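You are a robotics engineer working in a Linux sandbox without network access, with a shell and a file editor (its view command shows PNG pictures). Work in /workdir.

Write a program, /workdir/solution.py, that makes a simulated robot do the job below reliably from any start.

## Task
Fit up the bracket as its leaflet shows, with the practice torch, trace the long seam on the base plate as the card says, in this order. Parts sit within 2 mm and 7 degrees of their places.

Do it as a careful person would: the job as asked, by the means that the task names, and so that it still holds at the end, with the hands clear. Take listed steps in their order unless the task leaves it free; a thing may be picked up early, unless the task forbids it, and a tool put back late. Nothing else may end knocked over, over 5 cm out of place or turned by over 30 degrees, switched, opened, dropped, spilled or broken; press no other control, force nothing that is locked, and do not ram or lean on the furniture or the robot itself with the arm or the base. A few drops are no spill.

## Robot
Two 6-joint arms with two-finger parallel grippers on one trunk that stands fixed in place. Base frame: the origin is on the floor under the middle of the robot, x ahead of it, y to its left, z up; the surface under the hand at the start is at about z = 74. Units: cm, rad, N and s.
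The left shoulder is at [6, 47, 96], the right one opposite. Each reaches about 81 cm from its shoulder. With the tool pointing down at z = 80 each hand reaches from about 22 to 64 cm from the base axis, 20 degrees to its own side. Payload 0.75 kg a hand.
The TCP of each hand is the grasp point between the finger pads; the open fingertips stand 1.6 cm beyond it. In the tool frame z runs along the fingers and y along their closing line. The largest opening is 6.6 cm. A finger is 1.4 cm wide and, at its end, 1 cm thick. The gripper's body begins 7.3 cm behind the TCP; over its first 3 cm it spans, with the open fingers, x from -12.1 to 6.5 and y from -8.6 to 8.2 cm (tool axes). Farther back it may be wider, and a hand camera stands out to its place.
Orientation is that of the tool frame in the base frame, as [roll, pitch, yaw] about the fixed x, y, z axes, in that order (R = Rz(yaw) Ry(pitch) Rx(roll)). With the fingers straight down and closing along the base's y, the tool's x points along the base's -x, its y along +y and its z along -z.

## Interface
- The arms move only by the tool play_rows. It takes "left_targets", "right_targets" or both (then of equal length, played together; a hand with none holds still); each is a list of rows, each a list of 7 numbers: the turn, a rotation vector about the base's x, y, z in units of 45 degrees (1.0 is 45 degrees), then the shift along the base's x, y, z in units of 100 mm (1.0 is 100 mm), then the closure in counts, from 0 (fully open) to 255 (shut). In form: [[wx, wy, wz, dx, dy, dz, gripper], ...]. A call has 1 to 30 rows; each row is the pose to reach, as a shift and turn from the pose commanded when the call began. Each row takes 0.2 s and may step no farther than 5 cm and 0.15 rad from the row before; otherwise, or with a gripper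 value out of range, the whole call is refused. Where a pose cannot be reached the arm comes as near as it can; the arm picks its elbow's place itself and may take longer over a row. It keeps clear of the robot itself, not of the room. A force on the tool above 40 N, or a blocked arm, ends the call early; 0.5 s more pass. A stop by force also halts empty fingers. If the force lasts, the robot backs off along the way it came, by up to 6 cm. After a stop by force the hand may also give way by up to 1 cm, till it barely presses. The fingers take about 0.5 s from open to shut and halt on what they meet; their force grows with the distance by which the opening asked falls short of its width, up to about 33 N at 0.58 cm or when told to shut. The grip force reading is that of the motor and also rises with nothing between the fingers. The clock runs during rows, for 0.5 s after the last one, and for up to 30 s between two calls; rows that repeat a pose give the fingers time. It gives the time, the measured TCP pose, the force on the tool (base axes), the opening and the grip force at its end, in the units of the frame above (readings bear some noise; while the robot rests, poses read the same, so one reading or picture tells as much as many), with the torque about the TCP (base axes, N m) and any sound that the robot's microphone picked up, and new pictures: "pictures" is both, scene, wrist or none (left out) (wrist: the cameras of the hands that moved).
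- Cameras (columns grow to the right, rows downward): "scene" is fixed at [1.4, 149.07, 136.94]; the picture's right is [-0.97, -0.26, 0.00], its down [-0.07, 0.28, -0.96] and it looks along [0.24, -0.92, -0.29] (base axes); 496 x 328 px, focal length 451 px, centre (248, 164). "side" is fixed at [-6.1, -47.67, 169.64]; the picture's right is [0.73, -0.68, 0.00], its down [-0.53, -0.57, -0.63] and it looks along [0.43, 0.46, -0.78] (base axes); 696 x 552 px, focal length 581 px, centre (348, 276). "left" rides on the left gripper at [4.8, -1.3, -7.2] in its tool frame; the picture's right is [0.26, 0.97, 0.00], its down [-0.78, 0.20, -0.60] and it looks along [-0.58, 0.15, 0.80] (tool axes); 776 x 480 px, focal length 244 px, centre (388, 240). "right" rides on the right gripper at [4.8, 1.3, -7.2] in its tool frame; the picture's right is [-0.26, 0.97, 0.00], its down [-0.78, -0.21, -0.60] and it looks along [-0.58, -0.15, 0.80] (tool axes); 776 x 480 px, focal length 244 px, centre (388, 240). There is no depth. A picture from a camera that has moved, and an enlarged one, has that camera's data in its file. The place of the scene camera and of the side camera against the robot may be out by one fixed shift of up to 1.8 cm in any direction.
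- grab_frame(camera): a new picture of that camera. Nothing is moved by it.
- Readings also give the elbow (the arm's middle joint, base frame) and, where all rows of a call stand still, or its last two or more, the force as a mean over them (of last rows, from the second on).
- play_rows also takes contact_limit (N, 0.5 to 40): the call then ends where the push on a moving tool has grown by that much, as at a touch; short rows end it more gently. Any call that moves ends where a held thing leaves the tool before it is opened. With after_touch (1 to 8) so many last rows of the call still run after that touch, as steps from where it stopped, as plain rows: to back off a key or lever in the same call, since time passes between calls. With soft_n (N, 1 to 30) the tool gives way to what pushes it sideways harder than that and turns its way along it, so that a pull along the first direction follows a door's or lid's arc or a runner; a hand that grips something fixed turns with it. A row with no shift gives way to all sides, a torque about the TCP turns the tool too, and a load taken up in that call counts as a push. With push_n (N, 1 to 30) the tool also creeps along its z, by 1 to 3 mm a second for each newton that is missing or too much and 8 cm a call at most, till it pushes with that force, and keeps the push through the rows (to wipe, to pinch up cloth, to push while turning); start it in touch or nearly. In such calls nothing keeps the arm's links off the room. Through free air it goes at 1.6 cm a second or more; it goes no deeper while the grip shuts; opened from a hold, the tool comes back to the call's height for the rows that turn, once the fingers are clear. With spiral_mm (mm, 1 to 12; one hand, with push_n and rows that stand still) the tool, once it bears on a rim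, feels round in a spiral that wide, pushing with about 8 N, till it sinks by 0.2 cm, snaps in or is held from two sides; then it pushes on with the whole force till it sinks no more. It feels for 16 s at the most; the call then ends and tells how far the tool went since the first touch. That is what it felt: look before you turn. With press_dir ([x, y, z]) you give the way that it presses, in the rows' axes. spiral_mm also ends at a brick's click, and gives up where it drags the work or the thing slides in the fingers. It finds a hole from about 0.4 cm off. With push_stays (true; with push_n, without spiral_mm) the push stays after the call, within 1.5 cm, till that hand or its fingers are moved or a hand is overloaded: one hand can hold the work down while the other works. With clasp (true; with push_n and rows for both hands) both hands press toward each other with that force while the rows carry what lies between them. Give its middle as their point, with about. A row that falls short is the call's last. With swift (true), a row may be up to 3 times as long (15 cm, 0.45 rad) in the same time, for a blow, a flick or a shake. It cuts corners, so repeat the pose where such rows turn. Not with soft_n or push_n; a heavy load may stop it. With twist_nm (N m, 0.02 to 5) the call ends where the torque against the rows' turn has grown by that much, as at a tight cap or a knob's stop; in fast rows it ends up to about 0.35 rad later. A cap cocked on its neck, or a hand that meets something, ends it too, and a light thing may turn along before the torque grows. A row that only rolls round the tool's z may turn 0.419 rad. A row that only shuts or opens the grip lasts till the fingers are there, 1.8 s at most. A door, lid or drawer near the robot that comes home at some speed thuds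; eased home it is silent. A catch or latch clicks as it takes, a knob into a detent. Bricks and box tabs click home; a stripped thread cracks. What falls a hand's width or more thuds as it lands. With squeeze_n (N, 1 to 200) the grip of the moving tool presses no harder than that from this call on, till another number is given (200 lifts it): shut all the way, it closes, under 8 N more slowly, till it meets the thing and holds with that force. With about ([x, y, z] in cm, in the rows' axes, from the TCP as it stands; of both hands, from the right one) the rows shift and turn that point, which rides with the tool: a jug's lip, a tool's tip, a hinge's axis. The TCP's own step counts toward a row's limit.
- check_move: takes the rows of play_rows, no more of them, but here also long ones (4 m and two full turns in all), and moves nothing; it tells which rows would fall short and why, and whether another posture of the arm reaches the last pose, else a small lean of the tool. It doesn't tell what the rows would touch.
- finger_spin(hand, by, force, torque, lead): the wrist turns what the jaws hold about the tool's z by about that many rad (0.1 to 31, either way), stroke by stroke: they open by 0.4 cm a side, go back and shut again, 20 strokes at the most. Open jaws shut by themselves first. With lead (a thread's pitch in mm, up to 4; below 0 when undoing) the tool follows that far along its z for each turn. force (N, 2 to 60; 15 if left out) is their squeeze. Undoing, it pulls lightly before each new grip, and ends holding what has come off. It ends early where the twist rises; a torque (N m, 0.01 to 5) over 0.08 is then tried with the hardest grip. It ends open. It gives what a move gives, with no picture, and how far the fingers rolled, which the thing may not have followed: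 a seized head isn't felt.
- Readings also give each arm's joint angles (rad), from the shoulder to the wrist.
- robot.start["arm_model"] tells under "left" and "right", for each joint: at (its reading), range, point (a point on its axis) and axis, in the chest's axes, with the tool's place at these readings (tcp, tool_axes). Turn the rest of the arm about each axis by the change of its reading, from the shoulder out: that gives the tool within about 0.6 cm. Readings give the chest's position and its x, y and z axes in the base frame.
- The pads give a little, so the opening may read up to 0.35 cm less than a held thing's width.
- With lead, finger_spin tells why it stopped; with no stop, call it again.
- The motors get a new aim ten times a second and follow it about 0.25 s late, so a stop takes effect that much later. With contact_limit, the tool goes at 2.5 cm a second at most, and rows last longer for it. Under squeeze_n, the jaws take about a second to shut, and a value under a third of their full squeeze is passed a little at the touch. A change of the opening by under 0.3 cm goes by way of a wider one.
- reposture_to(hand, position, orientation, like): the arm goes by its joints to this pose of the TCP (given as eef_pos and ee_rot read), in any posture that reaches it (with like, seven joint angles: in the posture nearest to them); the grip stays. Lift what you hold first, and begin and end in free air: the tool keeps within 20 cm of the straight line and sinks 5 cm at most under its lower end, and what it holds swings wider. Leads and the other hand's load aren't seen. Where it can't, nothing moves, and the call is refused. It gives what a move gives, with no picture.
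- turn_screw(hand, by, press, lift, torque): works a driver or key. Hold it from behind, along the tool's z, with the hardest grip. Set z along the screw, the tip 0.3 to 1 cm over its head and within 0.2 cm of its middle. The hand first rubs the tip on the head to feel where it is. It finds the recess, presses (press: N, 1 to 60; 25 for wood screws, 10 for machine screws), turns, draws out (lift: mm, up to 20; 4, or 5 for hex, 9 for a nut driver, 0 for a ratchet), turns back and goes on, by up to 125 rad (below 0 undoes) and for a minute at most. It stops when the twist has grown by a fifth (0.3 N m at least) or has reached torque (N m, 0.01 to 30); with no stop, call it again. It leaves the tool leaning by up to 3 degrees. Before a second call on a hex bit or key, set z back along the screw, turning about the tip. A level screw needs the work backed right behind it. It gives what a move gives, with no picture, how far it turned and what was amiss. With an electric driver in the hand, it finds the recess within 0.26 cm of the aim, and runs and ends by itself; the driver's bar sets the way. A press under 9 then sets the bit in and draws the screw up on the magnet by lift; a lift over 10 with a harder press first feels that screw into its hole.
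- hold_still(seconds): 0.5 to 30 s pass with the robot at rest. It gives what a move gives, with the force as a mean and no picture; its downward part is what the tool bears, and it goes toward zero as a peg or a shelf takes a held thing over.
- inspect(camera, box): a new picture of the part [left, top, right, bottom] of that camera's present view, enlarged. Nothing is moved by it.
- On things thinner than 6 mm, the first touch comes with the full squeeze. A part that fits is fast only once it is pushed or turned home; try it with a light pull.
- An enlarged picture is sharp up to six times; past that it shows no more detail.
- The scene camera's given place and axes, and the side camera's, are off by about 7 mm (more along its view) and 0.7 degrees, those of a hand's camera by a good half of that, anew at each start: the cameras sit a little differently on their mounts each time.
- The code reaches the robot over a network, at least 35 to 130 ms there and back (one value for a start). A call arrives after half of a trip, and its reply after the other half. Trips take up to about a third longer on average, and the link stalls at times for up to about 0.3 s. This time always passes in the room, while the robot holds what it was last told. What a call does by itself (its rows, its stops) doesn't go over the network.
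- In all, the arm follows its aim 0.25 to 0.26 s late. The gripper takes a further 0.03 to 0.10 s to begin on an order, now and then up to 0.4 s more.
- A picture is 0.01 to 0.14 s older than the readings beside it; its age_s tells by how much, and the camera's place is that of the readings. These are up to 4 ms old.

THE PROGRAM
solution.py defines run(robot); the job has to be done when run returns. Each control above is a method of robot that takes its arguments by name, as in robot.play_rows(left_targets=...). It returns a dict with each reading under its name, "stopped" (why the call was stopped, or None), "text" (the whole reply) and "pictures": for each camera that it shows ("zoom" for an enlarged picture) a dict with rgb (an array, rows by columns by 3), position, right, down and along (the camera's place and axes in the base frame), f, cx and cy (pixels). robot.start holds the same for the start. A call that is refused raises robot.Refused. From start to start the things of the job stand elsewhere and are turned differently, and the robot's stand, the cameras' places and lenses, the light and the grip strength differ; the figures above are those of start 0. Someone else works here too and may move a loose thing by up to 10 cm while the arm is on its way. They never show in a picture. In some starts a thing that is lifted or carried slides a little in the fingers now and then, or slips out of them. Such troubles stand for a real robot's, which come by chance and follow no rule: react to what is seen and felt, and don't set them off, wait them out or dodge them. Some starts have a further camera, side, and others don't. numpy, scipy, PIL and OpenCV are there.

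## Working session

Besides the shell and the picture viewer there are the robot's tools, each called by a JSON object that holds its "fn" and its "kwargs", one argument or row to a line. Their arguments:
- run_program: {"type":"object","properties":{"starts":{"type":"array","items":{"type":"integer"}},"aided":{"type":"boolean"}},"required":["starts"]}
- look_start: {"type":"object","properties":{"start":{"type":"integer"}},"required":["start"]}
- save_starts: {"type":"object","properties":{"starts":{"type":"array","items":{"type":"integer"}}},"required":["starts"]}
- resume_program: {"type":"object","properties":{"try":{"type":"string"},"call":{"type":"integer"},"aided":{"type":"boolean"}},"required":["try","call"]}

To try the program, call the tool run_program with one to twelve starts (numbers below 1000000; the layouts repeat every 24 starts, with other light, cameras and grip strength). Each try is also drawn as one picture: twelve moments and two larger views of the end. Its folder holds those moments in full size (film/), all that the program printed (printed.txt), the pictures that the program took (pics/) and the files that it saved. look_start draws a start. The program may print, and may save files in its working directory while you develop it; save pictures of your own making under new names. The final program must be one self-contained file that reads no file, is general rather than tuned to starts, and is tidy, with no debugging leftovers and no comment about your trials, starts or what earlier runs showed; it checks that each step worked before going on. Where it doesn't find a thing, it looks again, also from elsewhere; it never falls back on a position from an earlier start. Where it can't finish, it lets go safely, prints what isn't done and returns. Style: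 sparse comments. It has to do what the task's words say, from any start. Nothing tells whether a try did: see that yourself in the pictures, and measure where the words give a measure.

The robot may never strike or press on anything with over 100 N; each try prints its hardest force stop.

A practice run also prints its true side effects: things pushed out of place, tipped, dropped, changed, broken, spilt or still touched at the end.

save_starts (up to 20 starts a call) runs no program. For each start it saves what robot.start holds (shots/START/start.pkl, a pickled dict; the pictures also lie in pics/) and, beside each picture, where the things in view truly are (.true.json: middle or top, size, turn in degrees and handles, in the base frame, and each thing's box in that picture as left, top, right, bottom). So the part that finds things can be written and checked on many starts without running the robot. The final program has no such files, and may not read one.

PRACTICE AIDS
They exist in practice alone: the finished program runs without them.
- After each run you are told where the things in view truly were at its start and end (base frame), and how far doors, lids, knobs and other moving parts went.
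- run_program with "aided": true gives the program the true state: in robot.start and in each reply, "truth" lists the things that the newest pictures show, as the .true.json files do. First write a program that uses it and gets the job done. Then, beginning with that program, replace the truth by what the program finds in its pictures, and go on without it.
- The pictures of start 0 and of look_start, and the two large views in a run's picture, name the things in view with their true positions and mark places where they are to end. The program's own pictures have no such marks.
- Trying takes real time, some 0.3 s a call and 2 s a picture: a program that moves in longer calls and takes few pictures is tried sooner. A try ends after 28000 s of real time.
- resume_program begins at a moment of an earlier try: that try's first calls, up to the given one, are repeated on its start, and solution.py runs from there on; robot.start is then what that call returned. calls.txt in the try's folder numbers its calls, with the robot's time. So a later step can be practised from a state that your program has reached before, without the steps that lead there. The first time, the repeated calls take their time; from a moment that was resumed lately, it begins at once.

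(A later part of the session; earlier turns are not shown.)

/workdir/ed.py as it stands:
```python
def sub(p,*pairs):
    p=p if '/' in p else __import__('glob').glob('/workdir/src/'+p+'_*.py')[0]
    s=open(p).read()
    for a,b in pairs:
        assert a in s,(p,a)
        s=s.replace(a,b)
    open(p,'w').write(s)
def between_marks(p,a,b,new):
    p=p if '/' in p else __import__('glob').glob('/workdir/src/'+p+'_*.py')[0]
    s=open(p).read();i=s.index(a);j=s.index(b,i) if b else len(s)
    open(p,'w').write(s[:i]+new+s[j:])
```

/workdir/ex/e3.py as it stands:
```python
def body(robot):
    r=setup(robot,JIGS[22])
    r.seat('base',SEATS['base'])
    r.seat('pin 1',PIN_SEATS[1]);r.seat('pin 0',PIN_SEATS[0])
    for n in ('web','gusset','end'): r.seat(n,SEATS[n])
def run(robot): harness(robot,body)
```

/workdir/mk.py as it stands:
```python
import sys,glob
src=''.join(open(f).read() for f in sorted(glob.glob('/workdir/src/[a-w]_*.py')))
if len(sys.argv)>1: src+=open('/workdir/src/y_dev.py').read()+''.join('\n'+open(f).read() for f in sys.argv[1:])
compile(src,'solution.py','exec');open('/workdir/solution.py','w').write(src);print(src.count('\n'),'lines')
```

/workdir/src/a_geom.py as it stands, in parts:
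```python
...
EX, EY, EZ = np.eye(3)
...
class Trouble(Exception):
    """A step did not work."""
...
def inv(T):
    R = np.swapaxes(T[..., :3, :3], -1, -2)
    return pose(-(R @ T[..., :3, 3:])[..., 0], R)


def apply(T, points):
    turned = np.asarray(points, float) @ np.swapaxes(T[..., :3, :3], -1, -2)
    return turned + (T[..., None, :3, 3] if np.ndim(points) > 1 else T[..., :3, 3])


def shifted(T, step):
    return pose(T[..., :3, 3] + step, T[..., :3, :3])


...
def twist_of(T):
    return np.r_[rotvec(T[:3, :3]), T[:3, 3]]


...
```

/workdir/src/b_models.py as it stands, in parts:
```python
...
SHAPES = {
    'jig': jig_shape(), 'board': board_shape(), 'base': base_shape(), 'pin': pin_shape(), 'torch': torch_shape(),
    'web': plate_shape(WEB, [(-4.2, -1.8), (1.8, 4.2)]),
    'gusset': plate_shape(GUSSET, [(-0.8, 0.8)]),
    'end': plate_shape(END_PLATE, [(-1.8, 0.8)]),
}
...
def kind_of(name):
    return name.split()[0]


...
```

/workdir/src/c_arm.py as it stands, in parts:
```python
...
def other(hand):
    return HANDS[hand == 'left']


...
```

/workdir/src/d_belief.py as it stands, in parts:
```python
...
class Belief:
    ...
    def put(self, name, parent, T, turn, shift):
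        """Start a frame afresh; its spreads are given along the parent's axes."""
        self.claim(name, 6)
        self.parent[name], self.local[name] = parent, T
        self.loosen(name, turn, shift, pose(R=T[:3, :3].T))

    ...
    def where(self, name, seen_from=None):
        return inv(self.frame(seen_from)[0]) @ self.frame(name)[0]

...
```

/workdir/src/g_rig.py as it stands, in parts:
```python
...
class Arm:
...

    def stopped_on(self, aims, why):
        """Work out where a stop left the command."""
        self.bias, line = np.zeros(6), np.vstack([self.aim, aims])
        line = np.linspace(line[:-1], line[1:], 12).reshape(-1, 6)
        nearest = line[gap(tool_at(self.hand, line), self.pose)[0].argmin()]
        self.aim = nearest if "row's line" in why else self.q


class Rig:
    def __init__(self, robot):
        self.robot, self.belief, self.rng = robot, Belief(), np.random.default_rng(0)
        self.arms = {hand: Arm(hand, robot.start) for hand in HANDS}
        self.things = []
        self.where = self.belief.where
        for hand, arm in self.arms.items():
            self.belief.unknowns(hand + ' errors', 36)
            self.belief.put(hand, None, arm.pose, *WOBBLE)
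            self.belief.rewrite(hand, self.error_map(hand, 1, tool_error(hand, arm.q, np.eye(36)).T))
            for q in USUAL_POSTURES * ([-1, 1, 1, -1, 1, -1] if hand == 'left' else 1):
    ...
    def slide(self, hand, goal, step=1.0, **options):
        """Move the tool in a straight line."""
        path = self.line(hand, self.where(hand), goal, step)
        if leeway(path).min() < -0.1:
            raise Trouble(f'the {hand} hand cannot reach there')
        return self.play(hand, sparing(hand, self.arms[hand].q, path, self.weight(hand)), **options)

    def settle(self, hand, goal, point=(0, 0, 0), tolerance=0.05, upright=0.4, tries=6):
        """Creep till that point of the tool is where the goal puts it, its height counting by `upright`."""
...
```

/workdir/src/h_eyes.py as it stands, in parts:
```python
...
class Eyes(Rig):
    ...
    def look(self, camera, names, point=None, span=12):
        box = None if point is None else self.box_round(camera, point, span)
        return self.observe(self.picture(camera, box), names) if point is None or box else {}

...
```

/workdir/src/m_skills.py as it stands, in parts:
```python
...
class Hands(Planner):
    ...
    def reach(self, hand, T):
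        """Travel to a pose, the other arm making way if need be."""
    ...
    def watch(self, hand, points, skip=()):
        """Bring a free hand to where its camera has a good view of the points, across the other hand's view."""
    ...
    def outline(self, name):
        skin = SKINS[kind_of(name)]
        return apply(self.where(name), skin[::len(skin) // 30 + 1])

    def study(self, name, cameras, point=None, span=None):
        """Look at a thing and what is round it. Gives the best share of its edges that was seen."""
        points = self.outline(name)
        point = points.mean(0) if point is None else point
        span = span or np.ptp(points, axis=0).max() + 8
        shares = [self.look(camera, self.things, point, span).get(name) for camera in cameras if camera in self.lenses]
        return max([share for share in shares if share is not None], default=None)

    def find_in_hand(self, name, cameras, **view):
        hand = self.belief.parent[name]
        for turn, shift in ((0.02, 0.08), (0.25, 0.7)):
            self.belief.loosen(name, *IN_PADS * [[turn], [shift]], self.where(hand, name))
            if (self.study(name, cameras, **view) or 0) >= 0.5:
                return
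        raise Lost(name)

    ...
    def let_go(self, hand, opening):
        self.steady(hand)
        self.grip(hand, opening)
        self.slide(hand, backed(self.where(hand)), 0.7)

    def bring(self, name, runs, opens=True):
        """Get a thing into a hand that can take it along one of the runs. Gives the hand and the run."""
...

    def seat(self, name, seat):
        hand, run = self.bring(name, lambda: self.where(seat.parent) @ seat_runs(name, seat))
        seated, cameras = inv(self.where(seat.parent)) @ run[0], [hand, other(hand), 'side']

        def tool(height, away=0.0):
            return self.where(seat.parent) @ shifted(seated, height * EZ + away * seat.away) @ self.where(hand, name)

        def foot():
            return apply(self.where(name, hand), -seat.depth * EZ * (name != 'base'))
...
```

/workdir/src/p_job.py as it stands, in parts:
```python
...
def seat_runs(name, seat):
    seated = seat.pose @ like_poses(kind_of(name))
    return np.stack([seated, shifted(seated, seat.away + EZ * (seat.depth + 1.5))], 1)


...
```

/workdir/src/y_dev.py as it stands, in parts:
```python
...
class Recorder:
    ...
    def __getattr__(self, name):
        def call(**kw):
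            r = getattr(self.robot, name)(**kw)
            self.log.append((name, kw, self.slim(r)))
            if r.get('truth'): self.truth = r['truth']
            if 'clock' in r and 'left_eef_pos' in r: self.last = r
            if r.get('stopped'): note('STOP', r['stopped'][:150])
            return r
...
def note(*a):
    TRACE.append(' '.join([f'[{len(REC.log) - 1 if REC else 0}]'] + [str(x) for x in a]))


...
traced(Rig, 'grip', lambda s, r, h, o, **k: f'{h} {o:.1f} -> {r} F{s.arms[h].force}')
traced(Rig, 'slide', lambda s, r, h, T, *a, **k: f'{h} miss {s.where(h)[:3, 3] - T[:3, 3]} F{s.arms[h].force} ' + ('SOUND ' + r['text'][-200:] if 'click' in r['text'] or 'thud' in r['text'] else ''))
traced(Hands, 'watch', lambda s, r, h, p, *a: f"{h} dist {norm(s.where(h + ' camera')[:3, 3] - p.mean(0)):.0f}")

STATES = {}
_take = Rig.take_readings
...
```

```bash
cd /workdir; grep -v " see " runs/018*/trace.txt | sed -n 1,90p | cut -c1-220; python3 jl.py 018 55 100 | cut -c1-260
```

```text
[1] travel left [ 33.96  40.   111.01] tilt 20 q[-0.25 -0.45  1.9   0.    1.35  0.  ] 
[3] travel right [ 34.   -39.77 111.08] tilt 20 q[ 0.25 -0.45  1.9   0.    1.35  0.  ] 
[9] travel left [30.   20.06 98.01] tilt 10 q[-0.89 -0.05  1.91  0.1   1.13 -0.58] 
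[11] travel right [ 31.88 -24.98  98.11] tilt 10 q[ 0.74 -0.13  1.99 -0.07  1.11  0.42] 
[14] travel left [35.94  9.93 92.  ] tilt 0 q[-0.88  0.47  1.37  0.01  1.32 -0.71] 
[16] travel right [ 41.99 -18.19  91.87] tilt 5 q[0.66 0.46 1.4  0.05 1.34 0.65] 
[18] travel right [ 36.17 -30.01  91.81] tilt 15 q[ 0.43 -0.06  2.16  0.2   0.83 -0.73] 
[19] jig [ 51.62 -19.1   74.  ] board [41.65 10.99 74.  ] [41.67 11.05 74.  ]
[19] plan base 7.1 pick left w5.8 c1.8 z[ 0.71  0.   -0.71] p[-1.7   0.    0.43] (4.8s)
[20] grip left 6.6 -> 6.58 F[ 0.2 -0.5  0.7] 
[21] travel left [32.73 16.63 79.52] tilt 45 q[-0.51  0.45  2.18 -1.4   0.73 -0.78] 
[23] slide left miss [-0.09  0.03  0.12] F[-0.9  0.7  0.1]  
[24] settle left left 0.090 
[25] slide left miss [-0.06 -0.07  0.14] F[ 0.1  0.4 -0.5]  
[26] settle left left 0.059 
[27] grip left 0.0 -> 5.79 F[-0.3  0.4  0. ] 
[28] slide left miss [ 0.   -0.06  0.08] F[ 0.4 -0.5 -7. ]  
[29] plan base 4.7 pass right w5.8 c2.4 z[-0.71  0.   -0.71] p[2.58 0.   0.46] (4.2s)
[30] travel left [31.04  6.42 89.36] tilt 38 q[-0.76  0.45  1.65 -0.76  1.08 -1.89] 
[31] grip right 6.6 -> 6.58 F[ 0.4  0.6 -0.5] 
[33] travel right [30.49 -1.2  90.7 ] tilt 58 q[0.86 0.37 1.94 1.57 0.61 1.45] 
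[36] slide right miss [-0.07  0.06  0.05] F[-0.8 -1.5  0.9]  
[38] settle right left 0.080 
[39] slide right miss [ 0.08 -0.05  0.01] F[-0.1 -0.8  0. ]  
[40] settle right left 0.054 
[41] grip right 0.0 -> 5.8 F[-1.2  0.   0.5] 
[44] grip left 7.4 -> 6.6 F[-1.5  2.2 -0.7] 
[45] slide left miss [ 0.06  0.04 -0.47] F[ 1.2 -0.7 -1. ]  
[47] plan base 0.3 finish right w5.8 cinf z[-0.71 -0.   -0.71] p[2.57 0.02 0.46] 
[49] travel left [ 34.01  39.5  110.4 ] tilt 21 q[-0.25 -0.45  1.9   0.    1.35  0.  ] 
[50] travel right [ 51.74 -21.66  81.26] tilt 45 q[0.24 0.71 1.58 1.02 0.92 1.14] 
[52] watch left dist 32 
[57] slide right miss [-0.07  0.02  0.09] F[-0.6 -0.2 -4.7]  
[66] settle right left 0.160 
[75] settle right left 0.079 
[75] over [ 0.   -0.   -0.   -0.06  0.04  1.14] [-0.06  0.03  1.14]
[76] STOP stopped in row 3 (right hand): the force on the tool changed by as much as was asked; the commanded pose now lies on the row's line, as far along as t
[76] slide right miss [-0.01 -0.06  1.04] F[ 1.5  0.7 -4.9]  
[79] down [ 0.08 -0.06  0.79] [0.1  0.12 0.88] [ 1.5  0.7 -4.9]
[80] slide right miss [-0.11 -0.13  1.28] F[-0.1  0.4 -6.3]  
[89] settle right left 0.528 
[98] settle right left 0.421 
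[98] over [ 0.   -0.01 -0.    0.24  0.12  1.94] [0.2  0.1  1.94]
[99] slide right miss [ 0.29 -0.07  1.07] F[-0.4 -0.2 -5.1]  
[102] down [0.12 0.3  0.9 ] [0.12 0.31 1.02] [-0.4 -0.2 -5.1]
[103] slide right miss [ 0.07 -0.11  0.85] F[ 0.5  0.1 -6.4]  
[112] settle right left 0.548 
[121] settle right left 0.482 
[121] over [ 0.01 -0.01  0.    0.13  0.23  2.12] [0.11 0.19 2.12]
[122] STOP stopped in row 15 (right hand): the force on the tool changed by as much as was asked; the commanded pose now lies on the row's line, as far along as 
[122] slide right miss [ 0.27 -0.29  1.71] F[ 0.4 -0.4 -5.9]  
[125] down [0.29 0.25 1.47] [0.32 0.33 1.76] [ 0.4 -0.4 -5.9]
[126] slide right miss [-0.12 -0.42  1.46] F[ 2.3  0.2 -7.2]  
[135] settle right left 0.779 
[144] settle right left 0.887 
[144] over [ 0.03 -0.02  0.    0.4   0.54  2.76] [0.33 0.46 2.76]
[146] slide right miss [ 0.32 -0.4   1.78] F[-2.6 -0.7 -5.5]  
[149] down [0.4  0.34 1.56] [0.42 0.36 1.95] [-2.6 -0.7 -5.5]
[150] slide right miss [ 0.13 -0.32  0.98] F[ 1.5  0.8 -7.7]  
[152] grip right 7.4 -> 6.37 F[ 2.7  0.4 -2.1] 
[153] slide right miss [ 0.15 -0.39  1.16] F[ 1.4 -0.1 -0.9]  
[156] seated [-0.   -0.04  0.01 -0.11  0.07  0.32]
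[156] plan pin 1 1.9 pick right w1.8 c1.5 z[-0.71  0.   -0.71] p[0.78 0.   2.28] (2.6s)
[157] grip right 3.4 -> 3.37 F[ 1.7  0.6 -0.1] 
[159] travel left [ 33.96  39.82 110.42] tilt 21 q[-0.25 -0.45  1.9   0.    1.35  0.  ] 
[160] travel right [47.29  0.08 83.57] tilt 44 q[0.72 0.8  1.35 0.98 0.54 1.72] 
[162] slide right miss [-0.06 -0.55  1.1 ] F[-3.7 -2.6  1.2]  
[169] settle right left 0.620 
[170] slide right miss [ 0.16 -0.44  1.23] F[-3.1 -1.8 -0.7]  
[176] settle right left 0.921 
[177] grip right 0.0 -> 1.65 F[1.5 1.5 0.9] 
[178] slide right miss [ 0.23 -0.31  0.99] F[ 3.   2.4 -0.2]  
[179] plan pin 1 0.0 finish right w1.6 cinf z[-0.65 -0.   -0.76] p[1.09 0.01 3.47] 
[180] travel right [ 51.98 -29.86  87.18] tilt 37 q[0.12 0.55 1.6  0.78 1.05 1.27] 
[182] watch left dist 33 
[187] slide right miss [-0.11 -0.5   1.07] F[-0.6  0.6 -0.2]  
[196] settle right left 0.734 
[205] settle right left 0.691 
[205] over [ 0.01 -0.02  0.    0.56 -0.1   3.  ] [ 0.55 -0.06  3.24]
[207] STOP stopped in row 10 (right hand): the force on the tool changed by as much as was asked; the commanded pose now lies on the row's line, as far along as 
[207] slide right miss [ 0.17 -0.31  2.22] F[0.8 0.1 0.6]  
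[210] down [0.54 0.21 2.12] [0.66 0.26 2.17] [0.8 0.1 0.6]
[211] slide right miss [ 0.01 -0.22  1.38] F[ 0.   0.1 -0.9]  
[220] settle right left 0.563 
[229] settle right left 0.551 
[229] over [ 0.02 -0.01  0.    0.3   0.13  3.22] [0.29 0.14 3.34]
[231] STOP stopped in row 9 (right hand): the force on the tool changed by as much as was asked; the commanded pose now lies on the row's line, as far along as t
[231] slide right miss [ 0.33 -0.14  2.28] F[-2.   0.7  0.7]  
[234] down [0.29 0.4  2.11] [0.34 0.46 2.14] [-2.   0.7  0.7]
[235] slide right miss [ 0.   -0.21  1.25] F[-0.6 -0.3 -1.5]  
57 right 7 t120.6 dq [  4.9  39.9   6.7  22.8 -27.  -33.6] aim-q [  0.7 -38.8 -10.8  16.    3.7  -3. ] peak-prev [  8.6  23.1   3.9  40.8 -26.3 -38.6] load [7.6 2.8] r52 F [-0.6 -0.2 -4.7] 
61 right 4 t123.5 dq [ -0.9  10.2  -3.3  10.   -4.7 -13. ] aim-q [  0.8 -37.9  -8.2  15.4   4.4  -2.6] peak-prev [ -3.2  -5.7 -19.5  27.4  -3.3 -17.6] load [7.6 2.8] r52 F [-1.4  0.6 -6. ] 
62 right 4 t125.0 dq [  2.5   0.9  -1.  -11.2   1.4   8.8] aim-q [  0.3 -40.   -7.8  16.   -0.   -0.9] peak-prev [  5.9 -39.1  -8.9   2.8  -1.6   9.9] load [7.6 2.8] r52 F [ 0.  -0.5 -6. ] 
63 right 4 t126.5 dq [ 0.6 -1.4  1.4 -0.9 -3.   1. ] aim-q [  0.  -38.1  -9.7  15.6   0.4   0.3] peak-prev [  0.6 -39.5  -8.3  12.6  -5.6   3.3] load [7.6 2.8] r52 F [-2.5 -0.3 -5.3] 
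64 right 4 t128.0 dq [-0.4  0.  -0.   7.9 -7.6 -2.3] aim-q [ -0.1 -38.8  -9.    8.4   6.5   3.1] peak-prev [ -3.3 -38.8  -9.1  18.1  -4.1   2.8] load [7.6 2.8] r52 F [ 0.7 -0.3 -6. ] 
65 right 4 t129.4 dq [  0.8  -0.4  -0.6 -13.9   4.9  15. ] aim-q [ -0.7 -38.4  -8.5  17.6   3.3  -9.1] peak-prev [  0.1 -38.8  -9.    1.7  11.2   7.9] load [7.6 2.8] r52 F [-2.3  0.2 -6.4] 
66 right 4 t130.9 dq [ -4.7  -0.3   4.1  18.   -2.6 -25.1] aim-q [  1.9 -38.3  -6.2  16.8   3.3  -3.2] peak-prev [ -5.9 -38.6   5.8  36.8  -2.3 -30.2] load [7.6 2.8] r52 F [ 2.7  0.  -5.5] 
70 right 4 t133.8 dq [ 1.2 -0.2  0.3 -0.6 -1.3  1.2] aim-q [  2.5 -38.2  -7.8  11.6   4.4   3.4] peak-prev [  6.7 -38.4  -7.5   9.    1.2   6.6] load [7.6 2.8] r52 F [ 0.7 -0.6 -5.6] 
71 right 4 t135.2 dq [ 3.4  1.  -3.  -9.9  4.6 13.6] aim-q [  0.1 -39.3  -4.6  19.4  -0.1  -6.9] peak-prev [  6.4 -38.3  -7.7   7.5   7.1   8.7] load [7.6 2.8] r52 F [-2.8 -2.1 -6.4] 
72 right 4 t136.7 dq [-0.9 -0.7  1.8  4.8 -6.2 -9.4] aim-q [  0.2 -38.1  -7.9  13.5   6.8   2.7] peak-prev [ -3.7 -38.8  -6.2  20.3  -2.4  -8.7] load [7.6 2.8] r52 F [ 1.7  0.9 -6.3] 
73 right 4 t138.1 dq [-0.8  0.7 -0.5 -2.9  2.   9.1] aim-q [  1.3 -39.2  -6.5  15.7   4.3  -3.9] peak-prev [  0.6 -38.5  -7.   10.7   9.3   7.2] load [7.6 2.8] r52 F [ 0.   0.3 -6.6] 
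74 right 4 t139.6 dq [ 0.3 -0.9  0.1 -0.2  6.4 -0.5] aim-q [  0.6 -37.9  -6.8  18.    0.   -7.2] peak-prev [  0.9 -38.8  -6.8  19.9   9.4  -9.7] load [7.6 2.8] r52 F [-2.  -0.9 -5.9] 
75 right 4 t141.1 dq [ 0.2 -0.2  0.   6.  -4.5 -8.5] aim-q [  0.5 -38.2  -6.8  11.6   1.9   0.5] peak-prev [  0.8 -38.4  -6.8  19.6  -5.6 -10. ] load [7.6 2.8] r52 F [ 1.1  0.2 -6.1] 
76 right 14 t142.5 dq [-0.5  4.  -1.1 -7.7 -1.8 -2.7] aim-q [ -1.2 -11.1 -11.4  39.4  -2.6 -27.5] peak-prev [ -3.8  15.  -20.3  33.7  -7.3 -32.1] load [7.6 2.8] r52 F [ 1.5  0.7 -4.9] stopped in row 3 (right hand): the force on the tool changed
80 right 5 t145.9 dq [  0.5 -44.9   8.6 -35.7  15.8  38. ] aim-q [  1.2 -20.7  -1.1  -2.1  -0.2   1.5] peak-prev [  1.6 -87.8  15.5 -39.9  18.7  41.6] load [7.5 2.9] r52 F [-0.1  0.4 -6.3] 
84 right 7 t149.3 dq [  0.   16.8  -2.7  25.9 -10.6 -21.6] aim-q [ -0.3 -15.3  -1.1   1.7   2.   -1.8] peak-prev [ -3.   23.8 -11.9  29.6 -11.7 -25.5] load [7.6 2.9] r52 F [ 1.9  0.5 -6.1] 
85 right 6 t151.1 dq [-0.8 -0.1 -2.6 -5.  -0.8  7.8] aim-q [ -0.2 -14.7  -1.6   6.3   2.9  -9.4] peak-prev [ -4.    7.5 -12.2   3.4  -0.8  -3.7] load [7.6 2.9] r52 F [-1.   0.  -5.9] 
86 right 6 t153.0 dq [-0.9  0.4 -1.1  4.9 -0.9 -6.8] aim-q [  0.3 -15.2  -1.5   1.7   3.3  -2.9] peak-prev [ -3.    7.5 -10.6   8.7   0.1 -11.8] load [7.6 2.9] r52 F [-0.5 -1.  -5.5] 
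87 right 6 t154.9 dq [-0.3  0.4 -0.3 -2.3  0.8  9.1] aim-q [  0.6 -15.5  -1.9   3.9   2.9 -11.8] peak-prev [ 0.8  7.1 -9.6  3.7  5.  -5.1] load [7.6 2.9] r52 F [-1.6 -1.1 -6.7] 
88 right 6 t156.7 dq [ 0.5  0.8 -1.4  1.9  4.2 -9.6] aim-q [  0.2 -16.3  -0.7   2.4  -1.6  -2.6] peak-prev [  2.1   6.8  -8.6   6.4   0.6 -14.4] load [7.6 2.9] r52 F [-0.1  0.1 -5.9] 
89 right 6 t158.6 dq [-0.5 -0.1  0.6 -1.2 -4.7  2.8] aim-q [  0.6 -16.1  -1.3   3.    1.   -4.8] peak-prev [-0.4  6.3  2.3  3.8 -6.9 -4. ] load [7.6 2.9] r52 F [ 0.   0.1 -5.4] 
93 right 6 t162.0 dq [ 0.4 -0.  -0.5 -3.8  0.6  9.5] aim-q [ -0.2 -16.9  -0.7   5.9   2.3 -13.2] peak-prev [-0.7  5.6 -1.3  4.3  5.8 -6.1] load [7.6 2.9] r52 F [ 0.4  0.6 -6.6] 
94 right 6 t163.9 dq [-0.1 -0.4  3.  -0.9  2.8  0.2] aim-q [ -0.4 -16.6  -3.2   7.3  -0.2 -13.9] peak-prev [ -2.8   5.7   5.7   8.7   5.2 -16.1] load [7.6 2.9] r52 F [-0.3  0.5 -6.1] 
95 right 5 t165.7 dq [-1.  -0.2 -1.2  2.3 -4.2 -4.2] aim-q [  0.3 -16.3  -3.1   4.9   3.   -9.8] peak-prev [ -2.9   5.7 -12.4   9.3  -4.3 -16. ] load [7.6 2.9] r52 F [ 0.8  0.3 -6.4] 
96 right 6 t167.6 dq [ 0.8  0.2 -2.9 -1.8  3.9 -1.5] aim-q [ -0.3 -16.6  -0.6   6.9   0.3  -8.5] peak-prev [  2.1   5.9 -10.5   7.4   7.  -12.4] load [7.6 2.9] r52 F [ 0.   0.1 -6.3] 
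97 right 6 t169.4 dq [-0.7  0.5  8.2  2.8 -6.7  0.5] aim-q [  0.2 -17.1  -8.    4.    6.1  -8.8] peak-prev [ -1.9   6.1   7.7   8.8  -3.6 -10.4] load [7.6 2.9] r52 F [-1.2 -0.8 -5.9] 
98 right 5 t171.1 dq [ 0.7 -0.1 -3.6 -5.   5.7  5.3] aim-q [ -0.4 -17.   -7.4   9.4   3.  -14.9] peak-prev [  1.5   5.2 -19.1   6.7  11.5 -11.9] load [7.6 2.9] r52 F [-2.7 -0.7 -5.5] 
99 right 21 t176.2 dq [  0.3  28.1  -7.9  23.7 -12.9 -36.1] aim-q [ -0.8 -16.8  -6.2  -0.2   4.4  -3. ] peak-prev [ -0.7  33.6 -21.9  25.6 -11.5 -41.2] load [7.6 2.8] r52 F [-0.4 -0.2 -5.1] 
```

```bash
cd /workdir; cat > /tmp/s.py <<'E'
import pickle,glob,re,collections
c=collections.Counter();snd=collections.Counter()
for f in glob.glob('runs/*/log.pkl'):
    for n,kw,r in pickle.load(open(f,'rb')):
        if r.get('stopped'): c[re.sub(r'\d+','N',r['stopped'])]+=1
        for k in r:
            if 'sound' in k or 'heard' in k: snd[(k,str(r[k]))]+=1
        t=r.get('text','')
        for m in re.findall(r'[^\n]*(?:click|thud|sound|heard)[^\n]*',t): snd[m[:200]]+=1
for k,v in c.items(): print(v,k)
for k,v in snd.items(): print(v,k)
E
python3 /tmp/s.py; ls runs/018*/ | grep -v "^o0" ; tail -40 runs/018*/printed.txt | cut -c1-300
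```

```text
calls.txt
film
film.png
log.pkl
pics
printed.txt
solution.py
states.pkl
trace.txtTraceback (most recent call last):
  File "/tmp/s.py", line 4, in <module>
    for n,kw,r in pickle.load(open(f,'rb')):
        ^^^^^^
ValueError: too many values to unpack (expected 3)
```

```bash
cd /workdir; sed -i 's/for n,kw,r in pickle.load(open(f,.rb.)):/for *_,r in pickle.load(open(f,"rb")):\n        if not isinstance(r,dict): continue/' /tmp/s.py; python3 /tmp/s.py; python3 - <<'E'
import pickle,glob
L=pickle.load(open(glob.glob('/workdir/runs/018*/log.pkl')[0],'rb'))
print(L[76][2]['text']); print(L[76][2].keys())
E
```

```text
24 stopped in row N (right hand): the force on the tool changed by as much as was asked; the commanded pose now lies on the row's line, as far along as the tool got
2 stopped in row N (right hand): the force on the tool passed its limit at N N (the readings are from after the stop); the commanded pose is now the measured one
2 stopped in row N (right hand): the arm was blocked; the commanded pose is now the measured one
4 stopped in row N (left hand): the force on the tool changed by as much as was asked; the commanded pose now lies on the row's line, as far along as the tool got
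2 stopped in row N (left hand): the held thing left the tool; the commanded pose is now the measured one
clock: 142.5
left_eef_pos: [43.81, 0.28, 90.46]
left_ee_rot: [-2.222, 0.635, -3.109]
left_contact_force: [0.4, -0.9, 0.8]
left_ft_torque: [0.07, -0.03, -0.01]
left_width: 6.6
left_grasp_force: 0.0
left_joint angles: [0.801, 0.517, 0.0, 1.737, 2.068, 0.311, -1.422]
left_elbow: [19.76, 32.61, 119.24]
right_eef_pos: [51.44, -21.8, 78.35]
right_ee_rot: [3.115, -0.763, 1.585]
right_contact_force: [1.5, 0.7, -4.9]
right_ft_torque: [-0.08, 0.08, 0.02]
right_width: 5.8
right_grasp_force: 32.8
right_joint angles: [0.248, 0.759, 0.0, 1.581, 1.044, 0.881, 1.08]
right_elbow: [30.3, -41.2, 113.52]
right joints allow a turn about the tool's z of: [1.92, -4.014]
chest position: [0.01, -0.01, 96.01]
chest axes: [[1.0, 0.0, -0.0001], [0.0, 1.0, 0.0], [0.0001, 0.0, 1.0]]
stopped in row 3 (right hand): the force on the tool changed by as much as was asked; the commanded pose now lies on the row's line, as far along as the tool got
dict_keys(['stopped', 'text', 'clock', 'left_eef_pos', 'left_ee_rot', 'left_contact_force', 'left_ft_torque', 'left_width', 'left_grasp_force', 'left_joint angles', 'left_elbow', 'right_eef_pos', 'right_ee_rot', 'right_contact_force', 'right_ft_torque', 'right_width', 'right_grasp_force', 'right_joint angles', 'right_elbow', "right joints allow a turn about the tool's z of", 'chest position', 'chest axes', 'stopped in row 3 (right hand)', 'truth', 'pictures'])
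```

```bash
cd /workdir; python3 - <<'E'
from ed import *
between_marks('g','    def stopped_on','\n\nclass Rig','''    def stopped_on(self, aims, why):
        """Work out where a stop left the command."""
        if "row's line" in why:
            row = int(why.split(' row ')[1].split()[0])
            self.aim = np.vstack([self.aim, aims])[row - 1:row + 1].mean(0)
        else:
            self.aim = self.q
''')
between_marks('m','    def seat(self','','''    def lower(self, hand, tool, start, end):
        """Go down in stages, till the end or till something holds the hand up. Gives the height reached."""
        for height in np.linspace(start, end, int((start - end) / 0.45) + 2)[1:]:
            self.slide(hand, tool(height), 0.12, rest=False)
            reached = (self.where(hand) - tool(0))[2, 3]
            if reached > height + 0.55:
                break
        return reached

    def seat(self, name, seat):
        hand, run = self.bring(name, lambda: self.where(seat.parent) @ seat_runs(name, seat))
        seated, cameras = inv(self.where(seat.parent)) @ run[0], [hand, other(hand), 'side']

        def tool(height, away=0.0):
            return self.where(seat.parent) @ shifted(seated, height * EZ + away * seat.away) @ self.where(hand, name)

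        def foot():
            return apply(self.where(name, hand), -seat.depth * EZ * (name != 'base'))

        self.reach(hand, tool(seat.depth + 2.5, 1.5))
        self.watch(other(hand), apply(run[0] @ inv(self.where(name)), self.outline(name)), [name])
        self.look(hand, self.things)
        self.find_in_hand(name, cameras)
        self.slide(hand, tool(seat.depth + 0.7, 0.4), 0.6)
        for attempt in range(4):
            self.slide(hand, tool(seat.depth + 0.3), 0.2)
            self.find_in_hand(name, cameras)
            self.settle(hand, tool(seat.depth + 0.25), foot(), 0.06, tries=4)
            note('over', twist_of(self.where(name, seat.parent) @ inv(seated)), self.where(name, seat.parent)[:3, 3] - seated[:3, 3])
            height = self.lower(hand, tool, seat.depth + 0.25, -0.5)
            self.find_in_hand(name, cameras)
            miss = apply(self.where(name, seat.parent), SHAPES[kind_of(name)].corners) - apply(seated, SHAPES[kind_of(name)].corners)
            note('down', height, miss.mean(0), abs(miss).max(0), self.arms[hand].force)
            if miss[:, 2].max() < 0.25 + 0.6 * (kind_of(name) == 'pin'):
                break
            self.slide(hand, shifted(self.where(hand), EZ * (seat.depth + 0.4 - miss[:, 2].min())), 0.4)
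        else:
            raise Trouble(f'the {name} does not go in')
        self.belief.put(name, seat.parent, seated, 0.03, 0.15)
        self.let_go(hand, self.arms[hand].width + 1.6)
        self.study(name, cameras)
        note('seated', twist_of(inv(seated) @ self.where(name, seat.parent)))
        return hand
''')
sub('/workdir/src/y_dev.py',("            if r.get('stopped'): note","            for k in r.get('text', '').split('\\n'):\n                if any(w in k for w in ('click', 'thud', 'sound', 'hear', 'crack')): note('SOUND', k)\n            if r.get('stopped'): note"),
("STATES = {}","""_play = Rig.play
def play(self, hand, path, *a, **k):
    q, b = self.arms[hand].q, self.arms[hand].bias
    r = _play(self, hand, path, *a, **k)
    if len(path) < 3: note('  play', hand, 'want', ((path[-1] - q) * 1e3).round(1), 'got', ((self.arms[hand].q - q) * 1e3).round(1), 'bias', (b * 1e3).round(1))
    return r
Rig.play = play
STATES = {}"""),(""" + ('SOUND ' + r['text'][-200:] if 'click' in r['text'] or 'thud' in r['text'] else ''))""",")"))
E
python3 mk.py ex/e2.py ex/e3.py
```

```text
1705 lines
```

{"fn": "run_program", "kwargs": {
  "starts": [22],
  "aided": true
}}

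```text
start 22: the program ran to its end; ended at 528 s after 271 calls; force stops 0; side effects: br gusset is still touched; picture: runs/019_start22/film.png
truly, at the start (base frame, cm): base plate middle [32.3, 12.1, 76.7], turned -96.0 degrees; web plate middle [53.6, 9.8, 77.9], turned -96.0 degrees; small gusset middle [43.6, 14.1, 77.5], turned -6.0 degrees; end plate middle [43.3, 7.7, 78.2], turned -6.0 degrees; red lock pin middle [47.9, 3.8, 77.4], turned 18.0 degrees; red lock pin middle [62.3, 17.7, 76.2], turned -176.0 degrees; practice torch middle [36.4, -21.9, 75.5], turned 152.0 degrees; cream parts board middle [41.7, 11.0, 75.7], turned -96.0 degrees; torch run card middle [70.7, -40.8, 87.3], turned -90.0 degrees
truly, at the end (base frame, cm): base plate middle [51.7, -19.0, 77.1], turned -90.0 degrees; web plate middle [53.3, -18.6, 80.1], turned -90.0 degrees; small gusset middle [36.7, -4.0, 93.7], turned 164.0 degrees; end plate middle [43.3, 7.7, 78.2], turned -6.0 degrees; red lock pin middle [51.6, -28.7, 78.1], turned 29.0 degrees; red lock pin middle [51.6, -9.3, 78.3], turned -169.0 degrees; practice torch middle [36.4, -21.9, 75.5], turned 152.0 degrees; cream parts board middle [41.7, 11.1, 75.7], turned -96.0 degrees; leaflet middle [77.8, 1.7, 87.3], turned -93.0 degrees
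truly, parts that move: teal mailer left inner wall turns from 90 (shut) to 0 (open) degrees: -0 at the start, -0 to -0 on the way, -0 at the end; teal mailer left back ear turns from 90 (shut) to 0 (open) degrees: 0 at the start, 0 to 0 on the way, 0 at the end
^^^^^^^^^^
  File "solution.py", line 1495, in seat
    hand, run = self.bring(name, lambda: self.where(seat.parent) @ seat_runs(name, seat))
                ~~~~~~~~~~^^^^^^^^^^^^^^^^^^^^^^^^^^^^^^^^^^^^^^^^^^^^^^^^^^^^^^^^^^^^^^^
  File "solution.py", line 1470, in bring
    self.pick(name, step.hand, step.grasp, [self.where(name)])
    ~~~~~~~~~^^^^^^^^^^^^^^^^^^^^^^^^^^^^^^^^^^^^^^^^^^^^^^^^^
  File "solution.py", line 1423, in pick
    raise Trouble(f'the {hand} hand touched something on its way to the {name}')
<run_path>.Trouble: the right hand touched something on its way to the gusset
```

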